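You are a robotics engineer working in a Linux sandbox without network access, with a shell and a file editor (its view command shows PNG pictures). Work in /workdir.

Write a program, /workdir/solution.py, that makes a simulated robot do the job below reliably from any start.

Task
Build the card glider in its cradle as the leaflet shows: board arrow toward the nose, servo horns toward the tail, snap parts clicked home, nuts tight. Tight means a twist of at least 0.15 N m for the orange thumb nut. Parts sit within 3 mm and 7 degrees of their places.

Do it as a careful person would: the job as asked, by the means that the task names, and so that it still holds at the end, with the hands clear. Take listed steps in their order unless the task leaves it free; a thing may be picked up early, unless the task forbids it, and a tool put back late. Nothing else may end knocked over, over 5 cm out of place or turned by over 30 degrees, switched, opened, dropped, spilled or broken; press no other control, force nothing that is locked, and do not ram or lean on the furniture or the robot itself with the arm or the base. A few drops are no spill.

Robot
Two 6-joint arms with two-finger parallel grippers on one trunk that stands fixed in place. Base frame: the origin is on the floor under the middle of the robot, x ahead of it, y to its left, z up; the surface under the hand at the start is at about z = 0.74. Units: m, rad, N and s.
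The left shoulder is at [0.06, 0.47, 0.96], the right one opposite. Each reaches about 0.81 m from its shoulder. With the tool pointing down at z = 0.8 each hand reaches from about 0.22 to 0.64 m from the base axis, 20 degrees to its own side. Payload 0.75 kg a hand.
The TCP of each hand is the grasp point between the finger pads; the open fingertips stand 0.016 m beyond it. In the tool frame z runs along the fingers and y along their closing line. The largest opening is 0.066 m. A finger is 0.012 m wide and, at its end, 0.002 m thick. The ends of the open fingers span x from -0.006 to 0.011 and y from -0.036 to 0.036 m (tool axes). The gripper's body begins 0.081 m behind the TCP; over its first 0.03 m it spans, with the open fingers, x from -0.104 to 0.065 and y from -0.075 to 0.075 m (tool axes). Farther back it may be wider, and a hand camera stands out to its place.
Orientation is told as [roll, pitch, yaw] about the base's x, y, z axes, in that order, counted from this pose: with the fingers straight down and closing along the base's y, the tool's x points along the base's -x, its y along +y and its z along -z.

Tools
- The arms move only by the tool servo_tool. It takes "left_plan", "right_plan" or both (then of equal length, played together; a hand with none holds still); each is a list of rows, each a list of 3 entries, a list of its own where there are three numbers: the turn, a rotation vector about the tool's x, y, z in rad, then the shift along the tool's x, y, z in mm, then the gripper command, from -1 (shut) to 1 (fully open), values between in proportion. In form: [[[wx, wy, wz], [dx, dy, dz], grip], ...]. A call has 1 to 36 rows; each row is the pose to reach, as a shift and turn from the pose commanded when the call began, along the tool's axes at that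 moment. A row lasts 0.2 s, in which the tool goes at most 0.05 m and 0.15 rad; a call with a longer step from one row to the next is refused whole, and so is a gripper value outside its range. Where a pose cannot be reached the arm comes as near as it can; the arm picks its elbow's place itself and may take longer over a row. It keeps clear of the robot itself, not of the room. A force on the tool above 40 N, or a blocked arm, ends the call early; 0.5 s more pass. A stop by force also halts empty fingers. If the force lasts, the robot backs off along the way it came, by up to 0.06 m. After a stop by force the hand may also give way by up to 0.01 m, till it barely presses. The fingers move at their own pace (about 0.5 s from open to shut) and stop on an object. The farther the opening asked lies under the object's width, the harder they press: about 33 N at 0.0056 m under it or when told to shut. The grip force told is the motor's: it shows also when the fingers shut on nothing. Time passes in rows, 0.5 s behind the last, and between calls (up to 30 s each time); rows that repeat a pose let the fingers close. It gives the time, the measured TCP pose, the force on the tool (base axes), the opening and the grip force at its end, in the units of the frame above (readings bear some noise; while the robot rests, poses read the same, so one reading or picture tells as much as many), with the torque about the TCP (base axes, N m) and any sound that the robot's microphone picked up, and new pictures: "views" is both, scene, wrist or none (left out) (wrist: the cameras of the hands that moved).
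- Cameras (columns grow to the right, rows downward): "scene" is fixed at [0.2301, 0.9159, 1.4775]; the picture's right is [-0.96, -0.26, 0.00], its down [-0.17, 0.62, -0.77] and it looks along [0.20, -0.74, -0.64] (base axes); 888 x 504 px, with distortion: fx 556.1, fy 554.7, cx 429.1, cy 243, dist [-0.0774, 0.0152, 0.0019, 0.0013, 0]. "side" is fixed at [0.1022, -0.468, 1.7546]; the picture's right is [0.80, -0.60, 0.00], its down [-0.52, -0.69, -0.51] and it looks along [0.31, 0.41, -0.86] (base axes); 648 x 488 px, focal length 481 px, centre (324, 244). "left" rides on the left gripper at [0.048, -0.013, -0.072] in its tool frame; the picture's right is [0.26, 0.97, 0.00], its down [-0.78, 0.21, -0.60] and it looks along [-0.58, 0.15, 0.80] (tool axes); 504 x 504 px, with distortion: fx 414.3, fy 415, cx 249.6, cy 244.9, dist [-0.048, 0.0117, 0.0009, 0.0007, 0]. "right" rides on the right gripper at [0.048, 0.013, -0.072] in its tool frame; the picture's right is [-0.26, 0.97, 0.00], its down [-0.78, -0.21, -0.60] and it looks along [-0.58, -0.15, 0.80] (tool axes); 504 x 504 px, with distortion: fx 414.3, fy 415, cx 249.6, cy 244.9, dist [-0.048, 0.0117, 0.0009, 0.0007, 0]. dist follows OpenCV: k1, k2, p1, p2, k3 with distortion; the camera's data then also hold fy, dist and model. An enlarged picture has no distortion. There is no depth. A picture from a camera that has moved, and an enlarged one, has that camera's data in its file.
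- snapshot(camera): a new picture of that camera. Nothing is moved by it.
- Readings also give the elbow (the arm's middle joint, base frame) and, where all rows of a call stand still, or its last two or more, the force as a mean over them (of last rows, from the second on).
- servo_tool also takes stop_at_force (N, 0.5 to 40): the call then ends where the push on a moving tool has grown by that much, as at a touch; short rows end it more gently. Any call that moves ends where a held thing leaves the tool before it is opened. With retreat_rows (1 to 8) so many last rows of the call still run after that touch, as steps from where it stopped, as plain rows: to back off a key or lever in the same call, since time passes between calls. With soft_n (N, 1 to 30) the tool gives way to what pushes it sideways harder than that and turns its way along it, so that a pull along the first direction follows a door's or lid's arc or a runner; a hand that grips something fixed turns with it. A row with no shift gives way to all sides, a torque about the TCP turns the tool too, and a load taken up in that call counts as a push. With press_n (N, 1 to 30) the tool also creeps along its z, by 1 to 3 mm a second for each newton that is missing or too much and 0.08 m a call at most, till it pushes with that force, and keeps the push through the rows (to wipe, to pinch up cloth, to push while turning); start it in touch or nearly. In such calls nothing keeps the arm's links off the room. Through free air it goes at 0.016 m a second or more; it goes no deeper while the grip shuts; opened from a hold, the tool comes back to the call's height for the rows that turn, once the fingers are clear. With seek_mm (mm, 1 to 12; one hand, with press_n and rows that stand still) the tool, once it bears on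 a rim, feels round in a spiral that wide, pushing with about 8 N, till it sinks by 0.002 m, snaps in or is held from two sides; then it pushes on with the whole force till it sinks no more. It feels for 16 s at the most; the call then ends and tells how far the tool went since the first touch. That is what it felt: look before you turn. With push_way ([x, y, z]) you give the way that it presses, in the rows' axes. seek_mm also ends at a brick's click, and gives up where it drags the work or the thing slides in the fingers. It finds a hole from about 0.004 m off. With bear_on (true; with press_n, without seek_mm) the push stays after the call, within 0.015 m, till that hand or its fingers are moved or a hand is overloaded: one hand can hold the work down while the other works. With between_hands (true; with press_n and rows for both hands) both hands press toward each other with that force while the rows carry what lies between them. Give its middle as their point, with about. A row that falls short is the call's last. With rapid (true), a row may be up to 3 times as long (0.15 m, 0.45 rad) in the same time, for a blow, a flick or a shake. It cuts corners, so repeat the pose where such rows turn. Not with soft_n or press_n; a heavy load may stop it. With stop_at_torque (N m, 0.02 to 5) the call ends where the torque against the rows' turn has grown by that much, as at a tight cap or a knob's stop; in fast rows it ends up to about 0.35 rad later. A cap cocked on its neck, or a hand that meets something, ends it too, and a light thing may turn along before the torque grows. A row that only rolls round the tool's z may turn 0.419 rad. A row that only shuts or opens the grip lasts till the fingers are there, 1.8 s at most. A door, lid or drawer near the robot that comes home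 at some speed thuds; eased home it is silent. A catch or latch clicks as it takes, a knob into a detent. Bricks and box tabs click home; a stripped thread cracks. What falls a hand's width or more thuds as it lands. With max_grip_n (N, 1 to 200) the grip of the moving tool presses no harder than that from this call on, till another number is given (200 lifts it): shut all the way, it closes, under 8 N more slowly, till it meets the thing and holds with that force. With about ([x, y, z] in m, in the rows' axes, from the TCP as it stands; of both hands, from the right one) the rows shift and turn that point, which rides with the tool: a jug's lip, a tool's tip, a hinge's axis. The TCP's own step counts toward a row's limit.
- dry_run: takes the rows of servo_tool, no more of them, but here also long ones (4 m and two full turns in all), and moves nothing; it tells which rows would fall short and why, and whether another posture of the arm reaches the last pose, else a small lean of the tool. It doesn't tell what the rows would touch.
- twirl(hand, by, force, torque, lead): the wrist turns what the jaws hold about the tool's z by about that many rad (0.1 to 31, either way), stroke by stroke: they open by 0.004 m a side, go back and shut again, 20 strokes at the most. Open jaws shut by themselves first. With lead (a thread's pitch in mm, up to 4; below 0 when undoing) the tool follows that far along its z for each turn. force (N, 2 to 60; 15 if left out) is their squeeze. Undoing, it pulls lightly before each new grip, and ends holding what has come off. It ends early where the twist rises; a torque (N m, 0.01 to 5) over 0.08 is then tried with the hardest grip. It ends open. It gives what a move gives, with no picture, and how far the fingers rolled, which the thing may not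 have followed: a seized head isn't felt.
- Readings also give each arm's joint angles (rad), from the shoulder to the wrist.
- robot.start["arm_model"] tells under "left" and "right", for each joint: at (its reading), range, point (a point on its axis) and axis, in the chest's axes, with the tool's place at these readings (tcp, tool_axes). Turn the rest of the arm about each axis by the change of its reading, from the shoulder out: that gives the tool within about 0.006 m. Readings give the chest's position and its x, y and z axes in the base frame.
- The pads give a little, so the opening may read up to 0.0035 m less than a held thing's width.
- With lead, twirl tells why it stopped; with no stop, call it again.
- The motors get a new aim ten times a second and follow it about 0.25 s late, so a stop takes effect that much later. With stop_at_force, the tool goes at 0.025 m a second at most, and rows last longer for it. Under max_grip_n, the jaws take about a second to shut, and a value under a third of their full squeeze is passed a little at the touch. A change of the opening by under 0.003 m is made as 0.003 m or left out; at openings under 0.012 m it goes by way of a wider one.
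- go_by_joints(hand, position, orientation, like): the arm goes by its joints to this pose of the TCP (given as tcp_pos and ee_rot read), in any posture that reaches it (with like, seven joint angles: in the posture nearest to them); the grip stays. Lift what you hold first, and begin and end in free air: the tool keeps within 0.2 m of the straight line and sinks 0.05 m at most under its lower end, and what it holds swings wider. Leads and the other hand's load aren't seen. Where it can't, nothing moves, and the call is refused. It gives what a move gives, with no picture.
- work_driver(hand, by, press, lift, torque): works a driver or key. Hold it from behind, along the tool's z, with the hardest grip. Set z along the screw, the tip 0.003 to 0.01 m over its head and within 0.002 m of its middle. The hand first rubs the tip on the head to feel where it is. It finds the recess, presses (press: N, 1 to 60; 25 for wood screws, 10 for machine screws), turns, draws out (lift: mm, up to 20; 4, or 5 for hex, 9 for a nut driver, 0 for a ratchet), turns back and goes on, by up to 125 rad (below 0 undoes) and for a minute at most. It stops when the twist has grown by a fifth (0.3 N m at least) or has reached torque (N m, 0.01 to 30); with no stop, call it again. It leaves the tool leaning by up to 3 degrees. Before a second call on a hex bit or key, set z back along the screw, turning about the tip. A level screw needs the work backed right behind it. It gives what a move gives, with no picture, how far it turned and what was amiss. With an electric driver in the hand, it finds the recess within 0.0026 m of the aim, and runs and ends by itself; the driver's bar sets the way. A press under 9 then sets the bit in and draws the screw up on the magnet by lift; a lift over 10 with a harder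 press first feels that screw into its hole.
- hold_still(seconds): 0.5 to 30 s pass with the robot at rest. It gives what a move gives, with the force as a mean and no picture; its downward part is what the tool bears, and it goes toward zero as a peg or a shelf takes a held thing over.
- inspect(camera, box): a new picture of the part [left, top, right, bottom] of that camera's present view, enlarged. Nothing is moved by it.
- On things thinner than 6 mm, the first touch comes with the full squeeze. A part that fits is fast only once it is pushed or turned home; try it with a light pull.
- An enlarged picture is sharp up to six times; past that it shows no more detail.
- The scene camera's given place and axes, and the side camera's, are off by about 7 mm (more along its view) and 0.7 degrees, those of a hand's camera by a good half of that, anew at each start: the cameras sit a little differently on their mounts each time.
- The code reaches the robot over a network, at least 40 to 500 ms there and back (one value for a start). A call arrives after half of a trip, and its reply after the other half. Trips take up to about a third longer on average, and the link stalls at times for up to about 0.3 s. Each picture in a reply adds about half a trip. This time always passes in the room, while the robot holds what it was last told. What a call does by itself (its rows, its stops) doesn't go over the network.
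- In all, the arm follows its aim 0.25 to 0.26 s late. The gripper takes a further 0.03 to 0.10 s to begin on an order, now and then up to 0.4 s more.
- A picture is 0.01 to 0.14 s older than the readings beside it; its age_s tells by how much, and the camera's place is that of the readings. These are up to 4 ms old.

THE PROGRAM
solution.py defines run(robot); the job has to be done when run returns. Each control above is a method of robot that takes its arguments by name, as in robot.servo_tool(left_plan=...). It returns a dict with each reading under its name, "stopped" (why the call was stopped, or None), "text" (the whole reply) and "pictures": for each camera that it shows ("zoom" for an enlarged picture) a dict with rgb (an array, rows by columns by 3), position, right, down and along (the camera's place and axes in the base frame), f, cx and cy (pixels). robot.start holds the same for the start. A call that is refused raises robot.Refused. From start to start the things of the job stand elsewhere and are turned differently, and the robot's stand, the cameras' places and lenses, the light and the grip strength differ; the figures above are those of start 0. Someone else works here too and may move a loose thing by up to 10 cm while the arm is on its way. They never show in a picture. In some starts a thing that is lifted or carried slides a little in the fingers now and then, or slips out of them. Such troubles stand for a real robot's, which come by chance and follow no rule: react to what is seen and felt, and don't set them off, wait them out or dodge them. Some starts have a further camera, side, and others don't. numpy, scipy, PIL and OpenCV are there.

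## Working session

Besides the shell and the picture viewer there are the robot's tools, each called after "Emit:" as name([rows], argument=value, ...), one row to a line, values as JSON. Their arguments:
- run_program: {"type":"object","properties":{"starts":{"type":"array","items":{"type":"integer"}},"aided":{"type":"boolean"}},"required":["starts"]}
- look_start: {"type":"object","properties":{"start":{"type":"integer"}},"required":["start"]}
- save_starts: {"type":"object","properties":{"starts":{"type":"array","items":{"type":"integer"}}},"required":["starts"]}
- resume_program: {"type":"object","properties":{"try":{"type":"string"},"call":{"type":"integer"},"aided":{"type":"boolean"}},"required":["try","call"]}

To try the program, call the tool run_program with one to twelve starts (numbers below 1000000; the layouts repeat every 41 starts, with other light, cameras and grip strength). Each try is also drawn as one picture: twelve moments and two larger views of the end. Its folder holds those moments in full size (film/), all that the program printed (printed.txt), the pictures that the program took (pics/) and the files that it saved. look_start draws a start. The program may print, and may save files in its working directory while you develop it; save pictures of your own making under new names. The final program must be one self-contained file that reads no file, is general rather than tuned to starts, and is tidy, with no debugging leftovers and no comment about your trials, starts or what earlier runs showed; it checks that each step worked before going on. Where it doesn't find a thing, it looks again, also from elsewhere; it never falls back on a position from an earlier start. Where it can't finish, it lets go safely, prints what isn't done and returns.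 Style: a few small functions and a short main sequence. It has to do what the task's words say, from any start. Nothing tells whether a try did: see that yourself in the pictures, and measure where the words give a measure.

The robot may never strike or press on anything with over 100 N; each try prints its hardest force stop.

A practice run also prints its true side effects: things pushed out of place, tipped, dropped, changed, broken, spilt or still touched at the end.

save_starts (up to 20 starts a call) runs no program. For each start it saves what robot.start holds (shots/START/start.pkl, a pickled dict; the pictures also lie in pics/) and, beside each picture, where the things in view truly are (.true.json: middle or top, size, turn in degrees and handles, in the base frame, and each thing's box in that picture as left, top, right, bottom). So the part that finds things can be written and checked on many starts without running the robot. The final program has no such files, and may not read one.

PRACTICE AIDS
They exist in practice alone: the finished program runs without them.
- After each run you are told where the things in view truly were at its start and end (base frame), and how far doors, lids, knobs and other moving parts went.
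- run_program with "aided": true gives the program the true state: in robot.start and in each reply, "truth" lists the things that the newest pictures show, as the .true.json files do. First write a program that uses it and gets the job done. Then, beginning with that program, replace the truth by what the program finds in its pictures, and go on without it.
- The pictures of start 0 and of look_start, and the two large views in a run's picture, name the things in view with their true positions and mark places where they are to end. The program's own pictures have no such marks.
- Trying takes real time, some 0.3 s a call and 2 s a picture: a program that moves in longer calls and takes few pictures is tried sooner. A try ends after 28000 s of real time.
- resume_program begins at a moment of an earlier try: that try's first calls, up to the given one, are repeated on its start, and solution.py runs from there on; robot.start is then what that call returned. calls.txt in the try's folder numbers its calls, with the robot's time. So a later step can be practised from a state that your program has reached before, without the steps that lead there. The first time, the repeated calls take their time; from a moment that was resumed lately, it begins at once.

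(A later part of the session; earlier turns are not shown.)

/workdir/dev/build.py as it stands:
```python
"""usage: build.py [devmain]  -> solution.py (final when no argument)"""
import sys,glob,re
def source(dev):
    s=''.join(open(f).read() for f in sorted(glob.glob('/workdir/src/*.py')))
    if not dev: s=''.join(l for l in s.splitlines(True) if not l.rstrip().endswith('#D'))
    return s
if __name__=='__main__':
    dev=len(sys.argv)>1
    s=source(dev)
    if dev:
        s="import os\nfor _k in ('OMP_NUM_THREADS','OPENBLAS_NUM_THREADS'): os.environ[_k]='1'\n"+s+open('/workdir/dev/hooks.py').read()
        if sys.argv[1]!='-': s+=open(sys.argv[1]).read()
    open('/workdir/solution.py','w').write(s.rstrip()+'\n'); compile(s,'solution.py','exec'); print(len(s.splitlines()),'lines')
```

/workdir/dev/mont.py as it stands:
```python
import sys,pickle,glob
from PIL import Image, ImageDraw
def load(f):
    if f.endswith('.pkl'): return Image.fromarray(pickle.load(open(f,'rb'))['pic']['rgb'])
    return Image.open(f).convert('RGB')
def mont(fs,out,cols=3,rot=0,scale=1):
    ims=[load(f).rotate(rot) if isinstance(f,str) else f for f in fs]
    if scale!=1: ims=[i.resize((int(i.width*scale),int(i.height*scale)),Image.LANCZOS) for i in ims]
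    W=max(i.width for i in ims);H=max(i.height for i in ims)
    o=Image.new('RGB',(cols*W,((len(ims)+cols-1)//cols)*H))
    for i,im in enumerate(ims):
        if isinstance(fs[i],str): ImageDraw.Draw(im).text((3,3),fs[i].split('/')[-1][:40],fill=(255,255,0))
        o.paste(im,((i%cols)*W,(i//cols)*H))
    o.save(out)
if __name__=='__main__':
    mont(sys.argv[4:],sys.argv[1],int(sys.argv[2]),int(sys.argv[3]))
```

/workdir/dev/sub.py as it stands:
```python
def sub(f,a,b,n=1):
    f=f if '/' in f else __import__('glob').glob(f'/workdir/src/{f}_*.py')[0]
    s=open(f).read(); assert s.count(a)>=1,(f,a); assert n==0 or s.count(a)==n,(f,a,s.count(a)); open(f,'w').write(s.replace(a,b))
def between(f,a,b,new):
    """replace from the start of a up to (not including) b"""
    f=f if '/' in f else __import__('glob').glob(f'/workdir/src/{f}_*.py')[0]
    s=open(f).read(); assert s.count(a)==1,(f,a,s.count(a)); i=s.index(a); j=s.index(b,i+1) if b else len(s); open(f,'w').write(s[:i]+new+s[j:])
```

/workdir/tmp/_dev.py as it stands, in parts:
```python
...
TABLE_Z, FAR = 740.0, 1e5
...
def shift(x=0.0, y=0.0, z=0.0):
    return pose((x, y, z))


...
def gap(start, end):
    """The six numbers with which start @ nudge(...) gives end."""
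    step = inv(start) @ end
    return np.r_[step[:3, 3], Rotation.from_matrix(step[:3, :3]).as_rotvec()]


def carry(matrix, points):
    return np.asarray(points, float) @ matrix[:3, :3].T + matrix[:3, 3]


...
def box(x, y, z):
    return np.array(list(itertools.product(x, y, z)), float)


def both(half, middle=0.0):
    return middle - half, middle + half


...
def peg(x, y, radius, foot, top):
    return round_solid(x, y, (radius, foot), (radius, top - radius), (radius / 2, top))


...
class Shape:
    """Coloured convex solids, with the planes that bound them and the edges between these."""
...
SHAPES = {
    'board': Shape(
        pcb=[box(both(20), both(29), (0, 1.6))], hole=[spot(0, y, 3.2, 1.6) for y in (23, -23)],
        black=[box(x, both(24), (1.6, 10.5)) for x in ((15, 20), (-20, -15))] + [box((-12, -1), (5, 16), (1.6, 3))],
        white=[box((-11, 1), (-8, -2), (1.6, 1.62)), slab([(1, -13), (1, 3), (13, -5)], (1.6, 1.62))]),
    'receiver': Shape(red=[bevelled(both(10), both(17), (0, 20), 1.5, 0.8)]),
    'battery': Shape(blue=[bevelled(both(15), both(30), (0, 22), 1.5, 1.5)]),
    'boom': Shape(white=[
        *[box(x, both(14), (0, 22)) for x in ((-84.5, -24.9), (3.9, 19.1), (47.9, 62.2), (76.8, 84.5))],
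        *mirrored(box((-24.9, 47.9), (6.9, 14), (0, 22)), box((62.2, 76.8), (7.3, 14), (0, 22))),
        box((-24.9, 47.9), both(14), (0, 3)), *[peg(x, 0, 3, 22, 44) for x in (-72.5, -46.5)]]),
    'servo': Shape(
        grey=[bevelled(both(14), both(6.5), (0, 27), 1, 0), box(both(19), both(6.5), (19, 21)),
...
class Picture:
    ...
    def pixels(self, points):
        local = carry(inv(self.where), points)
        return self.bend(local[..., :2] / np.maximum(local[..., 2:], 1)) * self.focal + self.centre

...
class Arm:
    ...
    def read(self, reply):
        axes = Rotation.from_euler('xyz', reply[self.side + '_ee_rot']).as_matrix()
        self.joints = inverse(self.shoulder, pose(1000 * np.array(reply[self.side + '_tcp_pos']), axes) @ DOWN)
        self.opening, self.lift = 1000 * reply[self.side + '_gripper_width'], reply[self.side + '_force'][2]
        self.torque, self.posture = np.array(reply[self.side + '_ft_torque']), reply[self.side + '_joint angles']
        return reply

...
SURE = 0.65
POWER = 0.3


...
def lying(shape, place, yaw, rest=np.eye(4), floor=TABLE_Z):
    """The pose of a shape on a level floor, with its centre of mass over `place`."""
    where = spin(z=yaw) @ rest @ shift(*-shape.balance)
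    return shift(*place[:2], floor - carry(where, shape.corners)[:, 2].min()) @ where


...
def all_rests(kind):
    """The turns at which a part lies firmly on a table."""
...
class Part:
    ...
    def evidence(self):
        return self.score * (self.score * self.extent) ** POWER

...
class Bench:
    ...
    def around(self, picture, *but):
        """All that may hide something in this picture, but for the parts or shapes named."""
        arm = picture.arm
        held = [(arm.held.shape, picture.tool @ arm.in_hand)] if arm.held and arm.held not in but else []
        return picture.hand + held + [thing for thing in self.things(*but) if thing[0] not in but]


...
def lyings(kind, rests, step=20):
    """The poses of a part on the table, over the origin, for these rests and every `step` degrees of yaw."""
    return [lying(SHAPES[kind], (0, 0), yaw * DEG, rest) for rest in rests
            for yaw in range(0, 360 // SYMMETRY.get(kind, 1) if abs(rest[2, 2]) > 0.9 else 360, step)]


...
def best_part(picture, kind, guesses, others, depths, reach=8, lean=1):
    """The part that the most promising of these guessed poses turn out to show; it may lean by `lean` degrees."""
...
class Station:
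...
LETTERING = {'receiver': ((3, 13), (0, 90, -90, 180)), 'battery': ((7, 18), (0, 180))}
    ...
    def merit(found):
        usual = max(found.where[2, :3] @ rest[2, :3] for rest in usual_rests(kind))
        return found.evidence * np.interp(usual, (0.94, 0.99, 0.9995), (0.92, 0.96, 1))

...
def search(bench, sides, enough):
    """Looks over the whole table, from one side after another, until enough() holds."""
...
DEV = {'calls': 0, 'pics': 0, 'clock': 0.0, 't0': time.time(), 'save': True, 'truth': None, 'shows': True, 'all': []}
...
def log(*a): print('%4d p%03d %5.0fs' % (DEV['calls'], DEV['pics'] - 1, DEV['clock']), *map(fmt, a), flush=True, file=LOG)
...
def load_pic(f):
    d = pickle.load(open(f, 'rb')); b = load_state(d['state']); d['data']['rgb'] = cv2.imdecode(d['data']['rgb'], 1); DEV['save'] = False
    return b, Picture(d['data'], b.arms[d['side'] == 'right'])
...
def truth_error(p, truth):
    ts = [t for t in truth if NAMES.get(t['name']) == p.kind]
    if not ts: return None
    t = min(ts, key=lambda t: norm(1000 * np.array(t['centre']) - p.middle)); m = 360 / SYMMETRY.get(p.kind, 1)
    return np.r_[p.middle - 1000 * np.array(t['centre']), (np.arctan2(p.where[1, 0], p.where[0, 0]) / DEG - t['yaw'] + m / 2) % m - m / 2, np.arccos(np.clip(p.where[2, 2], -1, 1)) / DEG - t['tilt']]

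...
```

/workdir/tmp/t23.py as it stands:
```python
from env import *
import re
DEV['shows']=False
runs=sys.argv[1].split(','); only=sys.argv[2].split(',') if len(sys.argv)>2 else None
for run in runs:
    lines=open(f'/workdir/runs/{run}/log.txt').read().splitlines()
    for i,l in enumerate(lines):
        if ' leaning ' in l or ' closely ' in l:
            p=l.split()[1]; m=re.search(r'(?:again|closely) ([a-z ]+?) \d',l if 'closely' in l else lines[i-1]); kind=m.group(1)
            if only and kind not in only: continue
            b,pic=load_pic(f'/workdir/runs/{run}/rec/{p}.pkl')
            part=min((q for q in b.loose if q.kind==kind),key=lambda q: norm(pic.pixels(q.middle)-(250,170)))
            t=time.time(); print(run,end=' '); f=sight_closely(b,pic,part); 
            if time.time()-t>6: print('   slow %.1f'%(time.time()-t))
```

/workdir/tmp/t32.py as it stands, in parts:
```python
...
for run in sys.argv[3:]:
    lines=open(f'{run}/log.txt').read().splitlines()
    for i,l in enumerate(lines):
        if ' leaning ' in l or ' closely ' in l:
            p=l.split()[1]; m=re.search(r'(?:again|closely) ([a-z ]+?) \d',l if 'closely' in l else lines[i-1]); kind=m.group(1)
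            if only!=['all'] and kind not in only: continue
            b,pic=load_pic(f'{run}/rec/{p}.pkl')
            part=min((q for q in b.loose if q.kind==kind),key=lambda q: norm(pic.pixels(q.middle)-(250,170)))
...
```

```bash
cd /workdir; dev/py - <<'E'
from sub import *
between('09',"def sight_closely","    if kind in LETTERING and found.score",'''def merit(found):
    """How much speaks for a sighting: the picture, whether parts usually lie so, and that it is not in the table."""
    usual = max(found.where[2, :3] @ rest[2, :3] for rest in usual_rests(found.kind))
    sunk = TABLE_Z - carry(found.where, found.shape.corners)[:, 2].min()
    return found.evidence * np.interp(usual, (0.94, 0.99, 0.9995), (0.9, 0.96, 1)) * np.interp(sunk, (4, 14), (1, 0.75))


def sight_closely(bench, picture, part):
    """A new sighting of a loose part that tells which way up and round it lies, and whether it leans."""
    kind, shape, others = part.kind, part.shape, bench.around(picture, part)
    depths, centre = picture.depths(others), carry(part.where, shape.balance)
    tumbled = [[shift(*centre[:2]) @ where for where in lyings(kind, [rest])] for rest in all_rests(kind)]
    level = [best_part(picture, kind, guesses, others, depths, 20) for guesses in [[part.where], *tumbled]]
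    best = max(level, key=merit).where
    centre, heading = carry(best, shape.balance), np.arctan2(best[1, 0], best[0, 0])
    level += [best_part(picture, kind, [lying(shape, centre, heading + half, rest)], others, depths, 12)
              for rest in usual_rests(kind) for half in (0, np.pi)]
    level.sort(key=merit)
    leaning = [best_part(picture, kind, [found.where], others, depths, 0, 10) for found in level[-4:] if found.score]
    found = max(level + leaning, key=merit)
''')
E
cat > tmp/t34.py <<'E'
# margins of the true boom pose over the best wrong one, for model variants
from env import *
import re, env
DEV['shows']=False
var=sys.argv[1]
if var!='asis':
    patches=[box(x,both(6.9),(22,22.02)) for x in ((-24.9,3.9),(19.1,47.9))]+[box((62.2,76.8),both(7.3),z) for z in ((22,22.02),(-0.02,0))]
    SHAPES['boom']=Shape(white=[box(both(84.5),both(14),(0,22)),*[peg(x,0,3,22,44) for x in (-72.5,-46.5)]],**{var:patches})
_bp=env.best_part
def bp(*a,**k):
    f=_bp(*a,**k); cands.append(f); return f
env.best_part=bp; env.log=lambda *a:None
res=[]
for run in sys.argv[2:]:
    lines=open(f'{run}/log.txt').read().splitlines()
    for i,l in enumerate(lines):
        if ' leaning ' in l or ' closely ' in l:
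            p=l.split()[1]; m=re.search(r'(?:again|closely) ([a-z ]+?) \d',l if 'closely' in l else lines[i-1]); kind=m.group(1)
            if kind!='boom': continue
            b,pic=load_pic(f'{run}/rec/{p}.pkl')
            part=min((q for q in b.loose if q.kind==kind),key=lambda q: norm(pic.pixels(q.middle)-(250,170)))
            cands=[]; f=sight_closely(b,pic,part)
            errs=[truth_error(c,DEV['truth']) for c in cands]
            ok=[c for c,e in zip(cands,errs) if c.score and abs(e[3])<8 and abs(e[4])<8]
            if not ok: print(run,p,'no true', errs[cands.index(f)] if f in cands else ''); continue
            t=min(ok,key=lambda c: norm(truth_error(c,DEV['truth'])[:2])-20*c.score)
            same=lambda c: norm(c.middle-t.middle)<6 and norm(gap(c.where,t.where)[3:])<0.2
            t=max(filter(same,cands),key=merit); w=max((c for c in cands if not same(c)),key=merit)
            print(var,run[5:],p,'margin %.2f'%(merit(t)/merit(w)),'true %.2f/%d wrong %.2f/%d'%(t.score,t.extent,w.score,w.extent),w.where[2,:3],truth_error(w,DEV['truth']),flush=True)
E
(timeout 550 dev/py tmp/t34.py asis runs/024_start{12,20,0,11} > tmp/c1.txt 2>&1 &);  timeout 550 dev/py tmp/t34.py silver runs/024_start{12,20,0,11} > tmp/c2.txt 2>&1; timeout 550 dev/py tmp/t34.py hole runs/024_start{12,20,0,11} > tmp/c3.txt 2>&1; cat tmp/c[123].txt
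```

```text
asis 024_start12 p036 margin 1.09 true 0.81/331 wrong 0.81/244 [ 0.   -1.    0.03] [30.62 -9.7   0.74 -1.03 -1.82]
asis 024_start12 p039 margin 1.13 true 0.83/319 wrong 0.82/228 [ 0.01 -1.    0.02] [30.22 -9.03  0.24 -1.24 -1.2 ]
asis 024_start12 p043 margin 1.10 true 0.72/244 wrong 0.68/231 [-0.04  0.05  1.  ] [ 16.69  -7.14   3.53 179.85   3.55]
asis 024_start12 p046 margin 1.13 true 0.70/246 wrong 0.80/151 [-0.12  0.15 -0.98] [ 18.35  -5.54 -11.18  -1.06 169.  ]
asis 024_start12 p049 margin 1.12 true 0.76/245 wrong 0.71/233 [-0.02  0.02  1.  ] [ 15.92  -6.54   3.03 179.37   1.7 ]
runs/024_start12 p053 no true [ 12.3   -6.28   1.24 102.33   0.04]
asis 024_start20 p040 margin 1.20 true 0.85/312 wrong 0.74/304 [-0.01 -0.    1.  ] [ -2.36   6.95  -1.5  179.71   0.67]
asis 024_start20 p053 margin 1.22 true 0.83/243 wrong 0.72/237 [-0.01  0.    1.  ] [   0.04    2.29    1.05 -179.98    0.34]
asis 024_start20 p066 margin 1.26 true 0.78/248 wrong 0.66/237 [ 0.02 -0.    1.  ] [ -0.98  -1.31   4.65 179.92   0.89]
asis 024_start20 p069 margin 1.28 true 0.80/246 wrong 0.67/235 [ 0.   -0.02  1.  ] [ -1.06  -1.31   4.77 179.88   1.2 ]
runs/024_start20 p073 no true [-3.83  6.65 -1.19 92.72  0.01]
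asis 024_start0 p021 margin 1.16 true 0.92/163 wrong 0.83/160 [ 0.01 -1.   -0.08] [ -2.55   4.    -0.65 179.46   4.74]
asis 024_start0 p025 margin 1.42 true 0.89/242 wrong 0.69/230 [ 0.   -0.02  1.  ] [ -9.88   1.28   0.56 179.64   1.  ]
asis 024_start0 p038 margin 1.19 true 0.86/318 wrong 0.76/308 [-0.  0.  1.] [  -1.35    2.15   -0.93 -179.86    0.28]
asis 024_start0 p051 margin 1.22 true 0.84/245 wrong 0.72/239 [-0.02 -0.    1.  ] [  -1.93    2.14    0.31 -179.64    0.88]
asis 024_start11 p021 margin 1.14 true 0.84/172 wrong 0.76/173 [-0.05 -1.   -0.04] [ -3.15  -3.     6.17 179.04   2.06]
asis 024_start11 p025 margin 1.24 true 0.85/304 wrong 0.71/311 [ 0.01 -0.01  1.  ] [  0.86  -3.35  -0.2  179.4    0.59]
asis 024_start11 p038 margin 1.17 true 0.84/293 wrong 0.75/289 [-0.02  0.    1.  ] [  -1.06   -2.03   -0.38 -179.9     1.22]
asis 024_start11 p051 margin 1.36 true 0.88/235 wrong 0.69/242 [-0.01 -0.    1.  ] [ -0.87  -2.62  -0.17 179.33   0.35]
asis 024_start11 p064 margin 1.21 true 0.83/243 wrong 0.72/235 [-0.  0.  1.] [ -1.71  -2.86   0.56 179.91   0.19]
silver 024_start12 p036 margin 1.09 true 0.81/316 wrong 0.81/237 [ 0.   -1.    0.03] [30.61 -9.71  0.7  -1.04 -1.6 ]
silver 024_start12 p039 margin 1.14 true 0.83/308 wrong 0.81/218 [ 0.01 -1.    0.02] [30.08 -9.02  0.32 -1.21 -1.07]
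silver 024_start12 p043 margin 1.19 true 0.76/226 wrong 0.66/226 [-0.05  0.04  1.  ] [ 16.76  -7.18   3.71 179.86   3.44]
silver 024_start12 p046 margin 1.20 true 0.72/230 wrong 0.65/223 [0.01 0.1  0.99] [ 19.4   -9.4    6.64 179.65   5.91]
silver 024_start12 p049 margin 1.17 true 0.77/232 wrong 0.69/227 [-0.03  0.03  1.  ] [ 16.01  -6.59   3.35 179.37   2.55]
runs/024_start12 p053 no true [ 12.31  -6.28   1.23 102.01   0.04]
silver 024_start20 p040 margin 1.29 true 0.86/292 wrong 0.70/292 [-0.01 -0.    1.  ] [ -2.34   6.98  -1.5  179.71   0.67]
silver 024_start20 p053 margin 1.28 true 0.82/231 wrong 0.68/228 [-0. -0.  1.] [   0.03    2.33    0.87 -179.99    0.16]
silver 024_start20 p066 margin 1.32 true 0.80/226 wrong 0.65/226 [-0.03  0.01  1.  ] [  -0.53    2.83    1.37 -179.71    2.02]
silver 024_start20 p069 margin 1.34 true 0.81/231 wrong 0.65/231 [-0.02 -0.    1.  ] [  -0.96    2.74    4.17 -179.94    1.11]
runs/024_start20 p073 no true [-3.88  6.62 -1.09 94.51  0.02]
silver 024_start0 p021 margin 1.21 true 0.92/157 wrong 0.81/152 [ 0.01 -1.   -0.08] [ -2.56   4.02  -0.74 179.46   4.79]
silver 024_start0 p025 margin 1.45 true 0.90/226 wrong 0.68/228 [0.01 0.02 1.  ] [ -2.15   1.67   0.43 179.65   1.35]
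silver 024_start0 p038 margin 1.29 true 0.87/297 wrong 0.72/288 [-0.  0.  1.] [  -1.37    2.17   -0.92 -179.86    0.2 ]
silver 024_start0 p051 margin 1.33 true 0.86/227 wrong 0.69/227 [-0.01 -0.01  1.  ] [  -1.92    2.14    0.3  -179.64    0.92]
silver 024_start11 p021 margin 1.06 true 0.82/159 wrong 0.74/209 [-0.02 -1.   -0.03] [ -0.06  -3.18   5.92 179.2    2.  ]
silver 024_start11 p025 margin 1.32 true 0.86/287 wrong 0.69/289 [ 0.   -0.01  1.  ] [  0.65  -3.11   0.1  179.4    0.48]
silver 024_start11 p038 margin 1.24 true 0.86/272 wrong 0.73/268 [-0.02  0.    1.  ] [  -1.04   -2.13   -0.38 -179.95    1.33]
silver 024_start11 p051 margin 1.43 true 0.88/221 wrong 0.67/229 [-0.01 -0.02  1.  ] [ -1.04  -2.64  -0.26 179.34   1.31]
silver 024_start11 p064 margin 1.30 true 0.84/227 wrong 0.69/229 [-0.01 -0.    1.  ] [ -1.63  -2.85   0.7  179.9    0.3 ]
hole 024_start12 p036 margin 1.09 true 0.82/316 wrong 0.81/237 [ 0.   -1.    0.03] [30.53 -9.67  0.78 -1.01 -1.62]
hole 024_start12 p039 margin 1.14 true 0.84/308 wrong 0.82/218 [ 0.01 -1.    0.02] [30.08 -9.01  0.32 -1.2  -1.06]
hole 024_start12 p043 margin 1.29 true 0.77/225 wrong 0.64/220 [-0.04  0.04  1.  ] [ 16.64  -7.06   3.23 179.84   3.43]
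hole 024_start12 p046 margin 1.22 true 0.74/226 wrong 0.78/141 [-0.12  0.15 -0.98] [ 18.38  -5.67 -10.56  -1.11 168.91]
hole 024_start12 p049 margin 1.21 true 0.78/232 wrong 0.68/231 [-0.02 -0.    1.  ] [ 15.83  -6.47   2.45 179.36   1.04]
runs/024_start12 p053 no true [ 12.31  -6.28   1.23 102.01   0.04]
hole 024_start20 p040 margin 1.29 true 0.87/292 wrong 0.72/290 [-0.01 -0.    1.  ] [ -2.34   7.    -1.53 179.7    0.75]
hole 024_start20 p053 margin 1.30 true 0.84/231 wrong 0.69/228 [-0. -0.  1.] [   0.02    2.36    0.81 -179.99    0.24]
hole 024_start20 p066 margin 1.33 true 0.82/226 wrong 0.66/223 [-0.04  0.03  1.  ] [  -0.59    2.77    1.55 -179.69    3.  ]
hole 024_start20 p069 margin 1.37 true 0.83/230 wrong 0.66/229 [-0.04  0.    1.  ] [  -0.67    3.15    1.64 -179.83    2.03]
runs/024_start20 p073 no true [-3.88  6.61 -1.19 95.87  0.03]
hole 024_start0 p021 margin 1.21 true 0.92/157 wrong 0.81/152 [ 0.01 -1.   -0.08] [ -2.56   4.02  -0.74 179.46   4.8 ]
hole 024_start0 p025 margin 1.44 true 0.91/226 wrong 0.68/236 [ 0.01 -0.03  1.  ] [ -2.16   1.63   0.28 179.65   1.9 ]
hole 024_start0 p038 margin 1.29 true 0.88/297 wrong 0.73/287 [-0.  0.  1.] [  -1.38    2.16   -0.88 -179.85    0.21]
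hole 024_start0 p051 margin 1.35 true 0.88/227 wrong 0.70/226 [-0.01 -0.    1.  ] [  -1.99    2.07    0.04 -179.62    0.58]
hole 024_start11 p021 margin 1.15 true 0.82/160 wrong 0.69/207 [-0.03 -1.   -0.04] [ -0.14  -3.19   5.78 179.15   2.01]
hole 024_start11 p025 margin 1.32 true 0.87/287 wrong 0.70/290 [ 0.   -0.01  1.  ] [  0.66  -3.13   0.14 179.41   0.5 ]
hole 024_start11 p038 margin 1.23 true 0.87/271 wrong 0.74/268 [-0.02  0.    1.  ] [  -1.04   -2.14   -0.36 -179.94    1.3 ]
hole 024_start11 p051 margin 1.43 true 0.89/221 wrong 0.67/229 [-0.01 -0.02  1.  ] [ -1.04  -2.64  -0.24 179.34   1.31]
hole 024_start11 p064 margin 1.34 true 0.86/227 wrong 0.68/230 [-0.    0.01  1.  ] [ -1.64  -2.87   0.66 179.9    0.41]
```

```bash
cd /workdir; dev/py - <<'E'
from sub import *
between('03',"    'boom': Shape(white=[","    'servo': Shape(","""    'boom': Shape(
        white=[box(both(84.5), both(14), (0, 22)), *[peg(x, 0, 3, 22, 44) for x in (-72.5, -46.5)]],
        hole=[*[box(both(14.4, x), both(6.9), both(0.01, 22)) for x in (-10.5, 33.5)],
              *[box(both(7.3, 69.5), both(7.3), both(0.01, z)) for z in (0, 22)]]),
""")
sub('06',"POWER = 0.3\n","")
sub('06',"** POWER","** 0.3")
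E
(timeout 570 dev/py tmp/t23.py 023_start0,023_start1,023_start2 > tmp/c1.txt 2>&1 &);  timeout 570 dev/py tmp/t23.py 023_start3,023_start4,023_start5 > tmp/c2.txt 2>&1; sleep 5; cat tmp/c1.txt tmp/c2.txt | grep closely | sed -e 's/level.*up/up/' | awk '{print}' | cut -c1-150
```

```text
023_start0   50 p022     0s closely board 0.81 up [ 0. -0.  1.] truth [-0.94  2.94 -0.27 -0.28  0.29]
  85 p030     0s closely receiver 0.71 up [-0.01  0.01  1.  ] truth [-0.84  3.36  0.59  0.    0.59]
 121 p038     0s closely battery 0.74 up [0. 0. 1.] truth [-1.64  2.8   1.95 -0.11  0.16]
 148 p045     0s closely battery 0.80 up [-0.  0. -1.] truth [-1.19  3.22  0.59 -0.29 -0.25]
 178 p055     0s closely battery 0.77 up [-0.  0. -1.] truth [-1.72  2.27  0.52 -0.18 -0.3 ]
023_start0  244 p066     0s closely boom 0.92 up [ 0.  1. -0.] truth [-2.9   2.68 -0.1  -0.52  0.09]
023_start0  267 p070     0s closely boom 0.90 up [-0. -0.  1.] truth [-3.34  2.27 -0.18  0.31  0.27]
023_start0  310 p078     0s closely servo 0.68 up [ 0.01 -0.01  1.  ] truth [-2.56  3.03  0.84  0.09  0.67]
023_start0  345 p086     0s closely servo 0.73 up [ 0. -0.  1.] truth [-1.08  2.08 -0.34 -0.04  0.19]
023_start0  387 p094     0s closely servo 0.72 up [ 0.01 -0.    1.  ] truth [-0.51  2.5  -0.91 -0.28  0.31]
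023_start1   50 p022     0s closely board 0.76 up [-0. -0.  1.] truth [-3.5   6.4  -4.41  0.11  0.18]
023_start1   53 p023     0s closely board 0.76 up [-0. -0.  1.] truth [-3.57  6.28 -3.98  0.16  0.28]
023_start1   56 p024     0s closely board 0.76 up [ 0. -0.  1.] truth [-3.39  6.37 -4.04  0.21  0.29]
023_start1   84 p028     0s closely board 0.78 up [-0.01  0.01  1.  ] truth [-6.48  6.17 -3.05 -0.06  0.61]
 125 p036     0s closely receiver 0.74 up [-0. -0.  1.] truth [-0.92  5.03 -1.41 -0.08  0.19]
 157 p044     0s closely battery 0.67 up [-0.1  0.   1. ] truth [ 3.91  4.24  1.28 -0.2   5.46]
023_start1  194 p052     0s closely boom 0.86 up [ 0.   -0.01  1.  ] truth [-3.86  7.22 -2.93 -0.31  0.34]
023_start1  243 p060     0s closely servo 0.73 up [-0.01  0.01  1.  ] truth [ 0.4   4.49  0.46 -0.2   0.53]
023_start1  273 p068     0s closely servo 0.74 up [-0.01 -0.    1.  ] truth [1.24 4.04 0.46 0.81 0.4 ]
023_start1  308 p076     0s closely servo 0.71 up [ 0. -0.  1.] truth [ 1.2   4.97 -1.04 -0.03  0.09]
023_start1  361 p084     0s closely servo 0.70 up [0.01 0.   1.  ] truth [-1.67  5.28 -2.6  -0.65  0.67]
023_start1  363 p085     0s closely servo 0.71 up [-0.    0.01  1.  ] truth [-1.74  5.29 -0.58 -0.41  0.55]
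023_start1  365 p086     0s closely servo 0.69 up [-0.    0.01  1.  ] truth [-1.43  5.43 -0.32 -1.05  0.29]
023_start1  367 p087     0s closely servo 0.66 up [ 0.02 -0.02  1.  ] truth [-1.59  5.57 -2.47 -0.11  1.52]
023_start1  369 p088     0s closely servo 0.68 up [-0.   -0.01  1.  ] truth [-1.5   5.84 -0.19 -0.52  0.42]
023_start2   49 p022     0s closely board 0.72 up [-0.02 -0.01  1.  ] truth [ 2.99 -2.94 -1.97 -0.58  0.98]
023_start2   75 p026     0s closely board 0.65 up [ 0.04 -0.    1.  ] truth [ 5.12 -1.11 -1.27  0.13  2.09]
 122 p034     0s closely receiver 0.67 up [0.   0.01 1.  ] truth [ 1.67 -0.97  0.29 -0.46  0.32]
 155 p042     0s closely battery 0.67 up [0.01 0.01 1.  ] truth [ 0.1  -1.65 -0.56 -0.19  0.77]
023_start2  195 p050     0s closely boom 0.84 up [0. 0. 1.] truth [ 3.97 -0.86 -0.45 -0.64  0.24]
023_start2  239 p058     0s closely servo 0.68 up [ 0. -0.  1.] truth [ 2.5  -1.04  0.33 -0.17  0.16]
023_start2  277 p066     0s closely servo 0.69 up [-0.01  0.    1.  ] truth [ 2.17  1.32  0.04 -0.39  0.4 ]
023_start2  313 p074     0s closely servo 0.63 up [-0.   -0.01  1.  ] truth [ 3.13  0.38  0.55 -0.43  0.36]
023_start2  348 p082     0s closely servo 0.68 up [ 0.   -0.02  1.  ] truth [ 3.67 -0.09  0.82  0.43  0.98]
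023_start2  382 p090     0s closely tailplane 0.87 up [-0.01  0.    1.  ] truth [ 3.43  0.6   0.12 -0.04  0.5 ]
023_start2  422 p098     0s closely fin 0.79 up [-0.02  1.    0.01] truth [ 2.13  0.74 -0.29 -0.99  1.36]
023_start2  447 p102     0s closely fin 0.83 up [ 0.02  0.99 -0.12] truth [ 2.93 -0.08  1.2  -0.72 -0.05]
023_start2  466 p106     0s closely fin 0.65 up [0.01 0.   1.  ] truth [ 3.81 -1.08 -0.93 -0.35  0.56]
023_start2  505 p114     0s closely left wing 0.88 up [0.01 0.   1.  ] truth [ 0.6  -1.32 -1.05 -0.32  0.57]
023_start2  545 p122     0s closely right wing 0.87 up [-0.   -0.01  1.  ] truth [ 1.5   0.21 -0.58 -0.6   0.69]
023_start2  577 p130     0s closely nut 0.68 up [0. 0. 1.] truth [ 0.71 -0.28  1.41 -7.66  0.13]
023_start2  749 p139     0s closely nut 0.63 up [0.   0.01 1.  ] truth [1.61 0.4  1.53 3.14 0.48]
023_start2  915 p148     0s closely hatch 0.60 up [ 0. -0.  1.] truth [ 4.18 -0.74 -0.02 -0.1   0.37]
023_start2  962 p156     0s closely nose 0.86 up [-0. -0.  1.] truth [ 1.76 -1.4  -0.65 -0.39  0.24]
023_start3   50 p022     0s closely board 0.78 up [-0.01  0.    1.  ] truth [ 1.03  2.65 -2.57  0.19  0.56]
  91 p030     0s closely receiver 0.71 up [-0. -0.  1.] truth [ 0.18  1.97 -1.11 -0.23  0.28]
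 131 p038     0s closely battery 0.66 up [-0.  0.  1.] truth [ 2.08  1.31 -1.55 -0.02  0.16]
023_start3  170 p046     0s closely boom 0.92 up [ 0.  1. -0.] truth [ 0.59  2.9  -2.49  0.3   0.19]
023_start3  199 p050     0s closely boom 0.91 up [-0.  1. -0.] truth [ 1.08  2.8  -2.36 -0.61  0.14]
023_start3  219 p053     0s closely boom 0.86 up [-0.  1. -0.] truth [ 0.95  2.83 -2.58 -0.6   0.22]
023_start3  237 p056     0s closely boom 0.87 up [-0.01  1.   -0.  ] truth [ 1.03  3.02 -2.74 -0.65  0.2 ]
023_start3  264 p060     0s closely boom 0.85 up [-0.01  0.    1.  ] truth [ 1.04  2.53 -2.64 -0.34  0.43]
023_start3  308 p068     0s closely servo 0.70 up [0.01 0.01 1.  ] truth [ 2.13  1.06 -0.34 -0.98  0.61]
023_start3  342 p076     0s closely servo 0.72 up [0.01 0.   1.  ] truth [ 1.01  1.49 -0.95  0.09  0.39]
023_start3  377 p084     0s closely servo 0.68 up [ 0. -0.  1.] truth [ 2.17  2.92 -2.14 -0.71  0.24]
023_start3  413 p092     0s closely servo 0.70 up [ 0.   -0.01  1.  ] truth [-0.17  0.91 -0.69 -1.15  0.47]
023_start3  456 p100     0s closely tailplane 0.87 up [-0. -0.  1.] truth [ 1.21  4.03 -1.78 -0.83  0.09]
023_start3  492 p108     0s closely fin 0.75 up [ 0.03  0.99 -0.14] truth [ 1.08  2.96  0.54 -0.72 -0.68]
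023_start3  519 p112     0s closely fin 0.83 up [ 0.03  1.   -0.09] truth [ 1.52  2.39 -1.96 -0.76 -1.58]
023_start3  543 p116     0s closely fin 0.87 up [ 0.01  0.99 -0.12] truth [ 1.31  2.83 -2.19 -0.14 -0.28]
023_start3  568 p120     0s closely fin 0.67 up [0.01 0.   1.  ] truth [ 0.56  3.54 -1.8  -0.67  0.38]
023_start3  608 p128     0s closely left wing 0.83 up [0.   0.01 1.  ] truth [-0.43  1.61 -2.12  0.34  0.41]
023_start3  638 p132     0s closely left wing 0.82 up [-0.01 -0.    1.  ] truth [ 1.27  2.85 -0.56 -0.29  0.32]
023_start3  681 p140     0s closely right wing 0.83 up [0.01 0.   1.  ] truth [ 2.37  2.36 -0.8   0.42  0.3 ]
023_start3  690 p144     0s closely right wing 0.83 up [0. 0. 1.] truth [ 2.21  1.42 -1.08 -0.29  0.26]
023_start3  731 p152     0s closely nut 0.61 up [ 0.01 -0.    1.  ] truth [0.42 0.52 1.19 1.98 0.36]
023_start4   53 p024     0s closely board 0.72 up [-0.01 -0.    1.  ] truth [ 0.54  7.26 -1.77  0.55  0.6 ]
023_start4   84 p028     0s closely board 0.77 up [ 0.02 -0.01  1.  ] truth [ 1.97  3.94 -0.51 -0.03  1.2 ]
 136 p036     0s closely receiver 0.66 up [-0.01  0.    1.  ] truth [5.74 5.69 0.87 0.56 0.56]
 177 p044     0s closely battery 0.62 up [ 0.01 -0.    1.  ] truth [ 6.67  3.22 -0.32  0.16  0.38]
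023_start4  213 p052     0s closely boom 0.80 up [-0.  1.  0.] truth [-4.09  6.86 -1.21  0.36 -0.28]
023_start4  389 p127     0s closely boom 0.56 up [-0.03  0.15 -0.99] truth [-380.75 -893.26  744.55 -127.55   81.3 ]
023_start5   62 p028     0s closely board 0.70 up [ 0.   -0.01  1.  ] truth [ 4.33  0.09 -1.83 -0.3   0.38]
023_start5   90 p032     0s closely board 0.73 up [-0.    0.01  1.  ] truth [ 3.29 -1.13 -0.39  0.11  0.44]
023_start5  117 p036     0s closely board 0.80 up [ 0. -0.  1.] truth [ 4.22 -0.23 -0.47  0.23  0.22]
 160 p044     0s closely receiver 0.61 up [ 0.06 -0.01  1.  ] truth [ 5.38 -0.53  1.77  0.24  3.68]
 200 p052     0s closely battery 0.55 up [-0.01 -0.01  1.  ] truth [ 2.18 -1.98 -0.79 -0.14  0.6 ]
023_start5  240 p060     0s closely boom 0.87 up [0.01 0.   1.  ] truth [ 6.03 -2.42  0.79  0.34  0.36]
023_start5  319 p071     0s closely servo 0.71 up [-0.    0.01  1.  ] truth [ 4.43 -1.47  1.56 -0.44  0.46]
023_start5  359 p079     0s closely servo 0.74 up [-0.    0.01  1.  ] truth [ 4.46 -0.6   0.32  0.13  0.44]
023_start5  388 p087     0s closely servo 0.63 up [0.   0.01 1.  ] truth [ 5.02 -0.38 -0.25  0.75  0.53]
023_start5  423 p095     0s closely servo 0.67 up [ 0.01 -0.01  1.  ] truth [ 5.08 -1.62 -1.72 -0.05  0.73]
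023_start5  455 p103     0s closely tailplane 0.87 up [-0.   -0.01  1.  ] truth [ 5.52 -1.55  0.7  -0.06  0.3 ]
023_start5  493 p111     0s closely fin 0.80 up [ 0.    0.99 -0.12] truth [ 3.76 -0.84  1.31 -0.21  0.1 ]
023_start5  519 p115     0s closely fin 0.86 up [-0.02  0.99 -0.12] truth [ 4.63 -0.83  0.01 -0.08 -0.35]
023_start5  544 p119     0s closely fin 0.66 up [0.01 0.   1.  ] truth [ 4.77 -1.74 -1.22 -0.08  0.8 ]
023_start5  660 p132     0s closely fin 0.64 up [ 0.01 -0.01  1.  ] truth [ 5.78 -1.14  0.19  0.28  0.51]
023_start5  707 p140     0s closely left wing 0.82 up [-0. -0.  1.] truth [ 4.29 -2.05 -1.93 -0.13  0.08]
023_start5  735 p144     0s closely left wing 0.86 up [-0.  0.  1.] truth [ 3.4  -2.52 -1.46  0.02  0.29]
023_start5  787 p152     0s closely right wing 0.83 up [-0.01  0.    1.  ] truth [ 4.27 -0.62 -0.49  0.26  0.52]
023_start5  816 p160     0s closely nut 0.67 up [-0.06 -0.07  1.  ] truth [ 2.79 -2.34  4.94 -5.79  5.41]
023_start5 1011 p169     0s closely nut 0.60 up [0. 0. 1.] truth [ 3.17 -2.35  2.01  4.17  0.15]
```

```bash
cd /workdir; grep -n "close \|stroke\| nut " runs/024_start31/log.txt | sed -n '14,60p' | cut -c1-170; echo; cat > tmp/t35.py <<'E'
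import glob,re,numpy as np
for f in sorted(glob.glob('/workdir/runs/024_*/log.txt')):
    L=open(f).read().splitlines(); seq=[]
    for l in L:
        m=re.search(r'close (\d+) \[(\S+) (\S+) (\S+) \|.*\] \[(.*)\]',l)
        if m: seq.append((int(m.group(1)),*[float(m.group(i)) for i in (2,3,4)],float(m.group(5).split(',')[2]))); continue
        if '>>' in l: continue
        if seq:
            last=seq[-1]
            if len(seq)>7 or abs(last[3])>2 or max(s[4] for s in seq)>7: print(f.split('/')[3],l[:60],'\n     ',' '.join('%d:%.1f/%.1f/F%.0f'%(s[0],np.hypot(s[1],s[2]),s[3],s[4]) for s in seq))
            seq=[]
E
dev/py tmp/t35.py | cut -c1-260 | head -90
```

```text
195: 142 p041   336s again nut 0.77 [-0.32 -0.06 0.47 | -0.04 0.06 2.43]
196: 143 p041   338s    close 14 [1.29 0.04 -0.15 | -0.18 0.02 -0.14] [3.2, 1.0, 4.5]
197: 144 p041   339s    close 14 [0.13 0.22 -0.94 | -0.30 0.20 -0.05] [4.1, 1.6, 2.9]
198: 145 p041   340s    close 0 [1.27 0.70 0.71 | 0.06 -0.23 -0.15] [4.2, 1.4, 5.0]
199: 146 p041   342s    close 0 [0.72 0.29 -0.57 | 0.06 -0.01 0.03] [0.6, 0.3, 3.6]
201: 149 p042   346s held nut 0.67 121 [0.59 -0.09 -1.17 | 0.25 0.18 0.01]
205: 152 p043   354s held nut 0.49 121 [0.26 -0.00 -0.28 | 0.16 -0.09 0.03]
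209: 154 p044   358s held nut 0.51 121 [0.06 -0.02 -0.08 | 0.05 0.05 -0.00]
217: 158 p044   366s HEIGHT nut 8.10
220: 162 p045   371s FINAL nut 0.72 0.73 [-0.20 0.16 0.47 | -0.18 -0.45 -0.00] [-0.20 0.22 0.93 | -0.11 -0.79 -1.42]
224: 165 p046   380s nut 0.80 [0.47 0.29 7.19 | -0.07 -0.04 -0.04]
225: 166 p046   384s    close 14 [1.08 -0.53 0.40 | 0.08 0.09 -0.11] [-3.9, -3.5, 2.9]
226: 167 p046   385s    close 14 [0.98 -0.63 0.00 | 0.08 0.09 -0.11] [-3.3, -3.4, 2.9]
227: 168 p046   387s    close 14 [1.08 -0.33 -0.60 | 0.08 0.09 -0.11] [5.3, 5.0, 3.4]
228: 169 p046   388s    close 14 [0.95 -0.45 -1.00 | 0.00 0.18 -0.10] [5.3, 3.5, 2.9]
229: 170 p046   390s    close 14 [0.42 -0.66 -2.10 | -0.07 0.27 -0.22] [7.8, 6.7, 3.3]
230: 171 p046   391s    close 14 [-0.04 -0.38 -0.56 | -0.41 0.05 0.20] [-2.3, -2.9, -4.7]
231: 172 p046   392s    close 0 [1.20 -0.16 2.02 | 0.06 -0.36 -0.12] [1.4, 1.8, 4.6]
232: 173 p046   393s    close 0 [-0.87 -0.65 -2.72 | -0.08 0.25 -0.08] [-11.1, -9.8, 0.9]
233: 174 p046   395s    close 0 [0.95 -1.12 0.23 | -0.26 0.03 -0.08] [7.2, 6.5, -5.5]
234: 175 p046   396s    close 0 [1.58 -0.90 1.33 | -0.19 -0.06 -0.08] [-3.2, -2.7, -5.9]
235: 176 p046   397s    close 0 [1.80 -0.59 2.03 | -0.11 -0.14 -0.08] [3.6, 3.2, -4.5]
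236: 177 p046   399s    close 0 [1.00 1.13 2.51 | 0.28 0.01 0.31] [0.9, 1.4, -4.6]
237: 179 p046   401s stroke right 17 lean 7.52 [2.72 2.14 7.12 | 0.50 -0.25 0.28]
244: 193 p046   437s    close 14 [1.09 0.14 -0.13 | 0.01 -0.01 -0.41] [-6.6, -5.7, 0.7]
245: 194 p046   439s    close 14 [0.74 -0.28 0.19 | -0.12 0.15 0.01] [-18.9, -18.0, 0.6]
246: 195 p046   440s    close 0 [-0.98 -0.12 -1.18 | -0.09 0.55 -0.13] [-10.2, -9.5, 3.6]
247: 196 p046   441s stroke right 17 lean 6.65 [-0.03 0.71 2.12 | 0.03 0.50 -0.09]
251: 204 p046   464s    close 14 [1.61 0.81 0.32 | 0.27 0.03 -0.09] [-8.3, -7.1, 0.2]
252: 205 p046   465s    close 14 [1.49 0.57 0.20 | 0.11 0.04 -0.04] [-3.0, -2.5, 0.2]
253: 206 p046   466s    close 14 [-0.19 -0.89 -0.28 | -0.29 0.54 -0.17] [-11.0, -9.5, 0.1]
254: 207 p046   468s    close 0 [0.68 0.60 1.32 | -0.04 -0.32 0.28] [4.4, 3.6, 3.9]
255: 208 p046   469s stroke right 15 lean 7.04 [0.30 0.31 1.32 | -0.16 -0.18 0.18]
259: 216 p046   490s    close 14 [0.44 -0.02 -0.14 | -0.22 0.09 -0.35] [-15.5, -14.1, 0.1]
260: 217 p046   491s    close 0 [1.42 0.69 0.58 | 0.19 -0.06 0.17] [4.0, 3.9, 4.3]
261: 218 p046   492s    close 0 [0.47 0.26 -1.42 | 0.04 0.12 0.11] [6.3, 6.8, 3.6]
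262: 219 p046   493s stroke right 17 lean 7.05 [1.08 0.77 0.78 | 0.11 0.03 0.12]
266: 227 p046   516s    close 14 [0.86 -0.14 0.20 | 0.04 0.13 -0.04] [-15.7, -14.1, 0.8]
267: 228 p046   517s    close 0 [0.95 1.02 1.47 | 0.28 -0.18 -0.19] [4.1, 4.0, 5.5]
268: 229 p046   519s    close 0 [-0.03 -0.20 -1.66 | -0.19 0.03 -0.10] [-10.5, -10.1, 2.1]
269: 230 p046   520s stroke right 17 lean 6.80 [0.54 0.21 0.92 | -0.26 0.04 -0.07]
273: 238 p046   542s    close 14 [0.94 0.36 0.22 | -0.20 -0.20 -0.04] [-21.4, -17.9, -0.8]
274: 239 p046   543s    close 14 [0.59 0.37 0.53 | 0.02 0.34 -0.06] [-13.9, -12.1, 0.2]
275: 240 p046   545s    close 0 [1.81 1.01 2.27 | 0.21 -0.09 -0.16] [3.1, 3.5, 4.1]
276: 241 p046   546s    close 0 [0.28 0.20 -1.36 | -0.15 -0.02 -0.09] [-3.7, -2.8, 3.5]
277: 242 p046   547s stroke right 15 lean 6.74 [-0.15 -0.19 -1.77 | -0.26 0.12 -0.09]
281: 250 p046   569s    close 14 [0.57 0.23 -0.32 | -0.05 0.06 -0.11] [-19.7, -18.0, -0.7]

024_start0  411 p063   787s shut 11.80 13 [-0.95 -0.20 -0.10 | -0.15 -0 
      14:2.1/0.1/F4 14:1.9/0.3/F2 14:1.4/0.5/F3 14:1.4/0.2/F3 14:0.2/-0.1/F2 0:1.1/0.6/F5 0:1.3/0.8/F4 0:1.3/0.7/F3 0:1.3/0.6/F3 0:1.8/0.6/F3 0:0.9/0.3/F2
024_start11  517 p083  1171s shut 54.70 56 [0.12 0.93 1.00 | -0.37 0.37  
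      14:1.7/1.8/F4 14:1.7/1.0/F5 14:1.7/0.9/F5 14:0.7/0.5/F3 0:0.8/1.9/F4 0:1.1/0.6/F5 0:1.8/0.7/F2 0:1.4/0.0/F3 0:1.4/-0.1/F2 0:1.3/-0.4/F1
024_start12  100 p031   262s shut 32.70 34 [0.85 -0.23 0.73 | -0.04 0.77 
      14:1.7/0.4/F4 14:2.1/-0.1/F4 14:2.0/-0.1/F4 14:0.8/-0.8/F3 0:1.8/0.6/F3 0:3.0/0.5/F2 0:2.3/0.4/F2 0:0.7/-1.0/F3
024_start12  479 p100  1066s shut 16.80 18 [0.78 -0.86 1.30 | 0.08 0.11  
      14:1.5/-2.4/F5 14:0.7/-0.6/F-7 0:2.3/-0.6/F9 0:1.1/-0.7/F7 0:1.2/-0.7/F6 0:1.5/-0.8/F4 0:1.7/-0.8/F4 0:1.6/-0.9/F6
024_start12  582 p113  1236s shut 43.20 44 [-0.67 1.37 -2.22 | -0.10 0.0 
      14:1.3/-2.3/F3 14:0.7/-1.2/F-7 0:1.2/-1.4/F5 0:0.9/-2.4/F2 0:2.8/0.8/F-8 0:2.6/1.5/F-7 0:1.4/1.8/F-5 0:1.5/2.0/F-4
024_start20   83 p028   227s shut 12.20 13 [0.90 -1.08 -6.01 | 0.97 0.58 
      14:0.5/1.4/F5 0:4.5/5.3/F11 0:3.5/5.2/F15 0:3.3/5.2/F19 0:3.1/5.3/F22 0:3.1/5.3/F25 0:3.1/5.5/F29
024_start20  194 p042   467s shut 26.80 28 [-0.39 -0.45 1.81 | -0.16 0.1 
      14:1.7/-3.7/F5 14:0.7/-3.4/F-7 14:2.1/-2.9/F-9 14:1.1/-2.5/F-7 14:0.4/-2.6/F-8 14:2.2/-0.5/F-6 0:1.4/-2.2/F6 0:1.3/-2.3/F-7 0:1.2/-2.2/F-5 0:1.2/-2.0/F-8 0:1.2/-1.9/F-7 0:1.2/-1.8/F-8
024_start20  667 p096  1474s shut 36.70 38 [-0.23 -0.51 2.03 | -0.05 -0. 
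      14:1.7/-0.5/F4 14:1.1/-0.4/F4 14:1.4/-0.4/F3 14:1.4/-0.5/F3 14:1.3/-0.6/F1 14:1.1/-0.7/F1 0:1.6/-0.9/F5 0:1.8/-1.8/F3 0:1.9/-1.9/F4 0:0.7/-2.0/F4
024_start20  719 p104  1592s shut 36.70 38 [0.62 -0.66 1.80 | -0.03 0.04 
      14:1.0/-1.1/F5 14:1.0/-1.3/F5 14:1.0/-1.4/F2 14:1.1/-1.5/F3 14:0.3/-1.3/F4 0:1.2/0.4/F4 0:1.4/-0.1/F4 0:1.9/-1.7/F7 0:1.6/-1.8/F5 0:1.3/-1.7/F6 0:1.1/-1.7/F9
024_start21  119 p035   305s shut 12.20 13 [0.46 0.57 -1.03 | -0.21 0.13 
      14:1.0/1.5/F4 14:1.7/-0.3/F2 14:1.6/-0.2/F2 14:0.6/-0.2/F1 0:2.3/3.6/F5 0:1.4/-0.0/F4 0:1.2/-0.5/F4 0:1.1/-1.1/F4 0:0.6/-2.4/F3 0:0.7/1.1/F-7
024_start21  147 p039   368s shut 0.00 28 [2.28 -2.01 -0.74 | -0.08 0.55 
      14:0.8/0.8/F4 0:1.1/2.7/F5 0:1.1/2.6/F5 0:1.7/2.2/F5 0:2.0/2.1/F9 0:1.8/2.2/F8 0:2.2/2.1/F9
024_start21  171 p042   423s shut 27.70 28 [0.45 1.82 -0.95 | -0.13 0.26 
      14:1.8/1.9/F5 14:1.0/1.9/F2 14:1.4/2.1/F2 14:1.5/2.0/F2 14:0.6/1.1/F4 0:1.1/2.1/F4 0:1.1/1.5/F5 0:1.2/1.5/F6 0:1.9/1.3/F6 0:2.0/1.3/F9 0:1.6/1.4/F6
024_start21  200 p046   478s shut 58.90 60 [0.56 -0.19 1.53 | 0.05 0.24  
      14:1.1/-0.4/F3 14:1.3/-0.4/F3 14:1.0/0.1/F2 0:3.6/8.3/F11 0:3.9/8.0/F14 0:4.1/7.8/F16 0:0.3/-2.2/F8 0:0.7/-1.5/F-7
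024_start31  179 p046   401s stroke right 17 lean 7.52 [2.72 2.14 7.12 | 
      14:1.2/0.4/F3 14:1.2/0.0/F3 14:1.1/-0.6/F3 14:1.1/-1.0/F3 14:0.8/-2.1/F3 14:0.4/-0.6/F-5 0:1.2/2.0/F5 0:1.1/-2.7/F1 0:1.5/0.2/F-6 0:1.8/1.3/F-6 0:1.9/2.0/F-4 0:1.5/2.5/F-5
024_start31  284 p046   636s stroke right 17 lean 7.15 [0.49 1.93 3.44 | 
      14:1.0/0.0/F1 14:1.0/-0.1/F2 0:1.7/-3.5/F2 0:1.1/-2.1/F-4 0:1.9/-2.1/F-5 0:1.1/-1.8/F-6 0:1.3/-0.9/F-5 0:1.3/-0.5/F-5
024_start31  431 p046   959s stroke right 17 lean 6.80 [-0.16 0.54 0.35  
      14:1.0/0.9/F0 14:1.4/1.1/F1 14:1.3/0.8/F1 14:1.3/0.5/F3 14:1.7/0.2/F1 14:1.5/0.0/F1 0:1.4/1.4/F4 0:1.5/0.3/F4 0:1.1/-3.8/F3 0:1.8/-1.5/F-6 0:0.8/-1.2/F-4
024_start33   66 p023   190s shut 58.90 60 [-1.41 -0.58 -0.74 | -0.17 -0 
      14:0.3/1.9/F4 0:0.5/2.2/F5 0:1.5/1.9/F6 0:1.5/1.8/F6 0:1.1/1.4/F6 0:1.1/1.4/F6 0:1.2/1.4/F10
024_start33  214 p040   558s stroke left 27 lean 0.15 [0.45 -0.67 -0.29  
      14:1.0/0.1/F-7 14:1.1/0.9/F-5 14:1.2/1.4/F-5 14:1.4/1.6/F-4 14:0.4/3.3/F-5 0:0.8/1.8/F5 0:1.3/-1.1/F3 0:1.3/-2.4/F3 0:0.2/-0.5/F-6
024_start5  114 p039   325s shut 39.00 40 [-0.27 0.86 1.13 | -0.16 -0.1 
      14:1.8/-0.4/F5 14:0.6/-0.5/F4 0:1.1/-0.5/F5 0:1.1/-0.5/F4 0:1.2/-1.0/F4 0:1.2/-1.0/F2 0:1.0/-1.3/F2 0:0.9/-1.2/F2
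024_start5  670 p122  1426s shut 16.80 18 [0.38 -0.03 -0.53 | 0.03 0.20 
      14:1.7/-0.4/F4 14:0.9/-1.1/F3 0:1.8/-0.6/F3 0:1.3/-1.1/F3 0:1.1/-1.2/F4 0:1.4/-1.5/F4 0:1.5/-1.6/F3 0:0.4/-2.4/F4
024_start8  170 p042   396s stroke left 27 lean 0.02 [-0.56 0.08 -1.00  
      14:3.4/0.9/F-6 14:3.5/1.3/F-4 14:1.9/2.1/F-5 14:1.9/2.6/F-5 14:1.3/3.0/F-4 14:0.9/3.4/F-3 0:1.5/1.2/F4 0:1.5/0.7/F4 0:1.1/-0.5/F4 0:0.9/-0.8/F4
024_start8  255 p042   612s stroke left 27 lean 0.14 [-0.46 0.06 -0.30  
      14:1.2/1.9/F-6 14:1.4/2.4/F-4 14:1.4/2.7/F-5 14:1.1/2.2/F-4 14:1.0/2.4/F-3 14:0.9/2.7/F-3 0:0.8/2.5/F3 0:1.7/-2.5/F4 0:0.5/-0.2/F-0
024_start8  297 p042   716s stroke left 27 lean 0.30 [-0.27 -0.17 -0.91 
      14:2.6/2.0/F-5 14:2.7/2.5/F-5 14:1.9/2.3/F-4 14:1.3/2.5/F-6 14:1.3/2.9/F-5 14:1.2/4.5/F-5 0:1.0/1.9/F4 0:0.2/-0.5/F5
```

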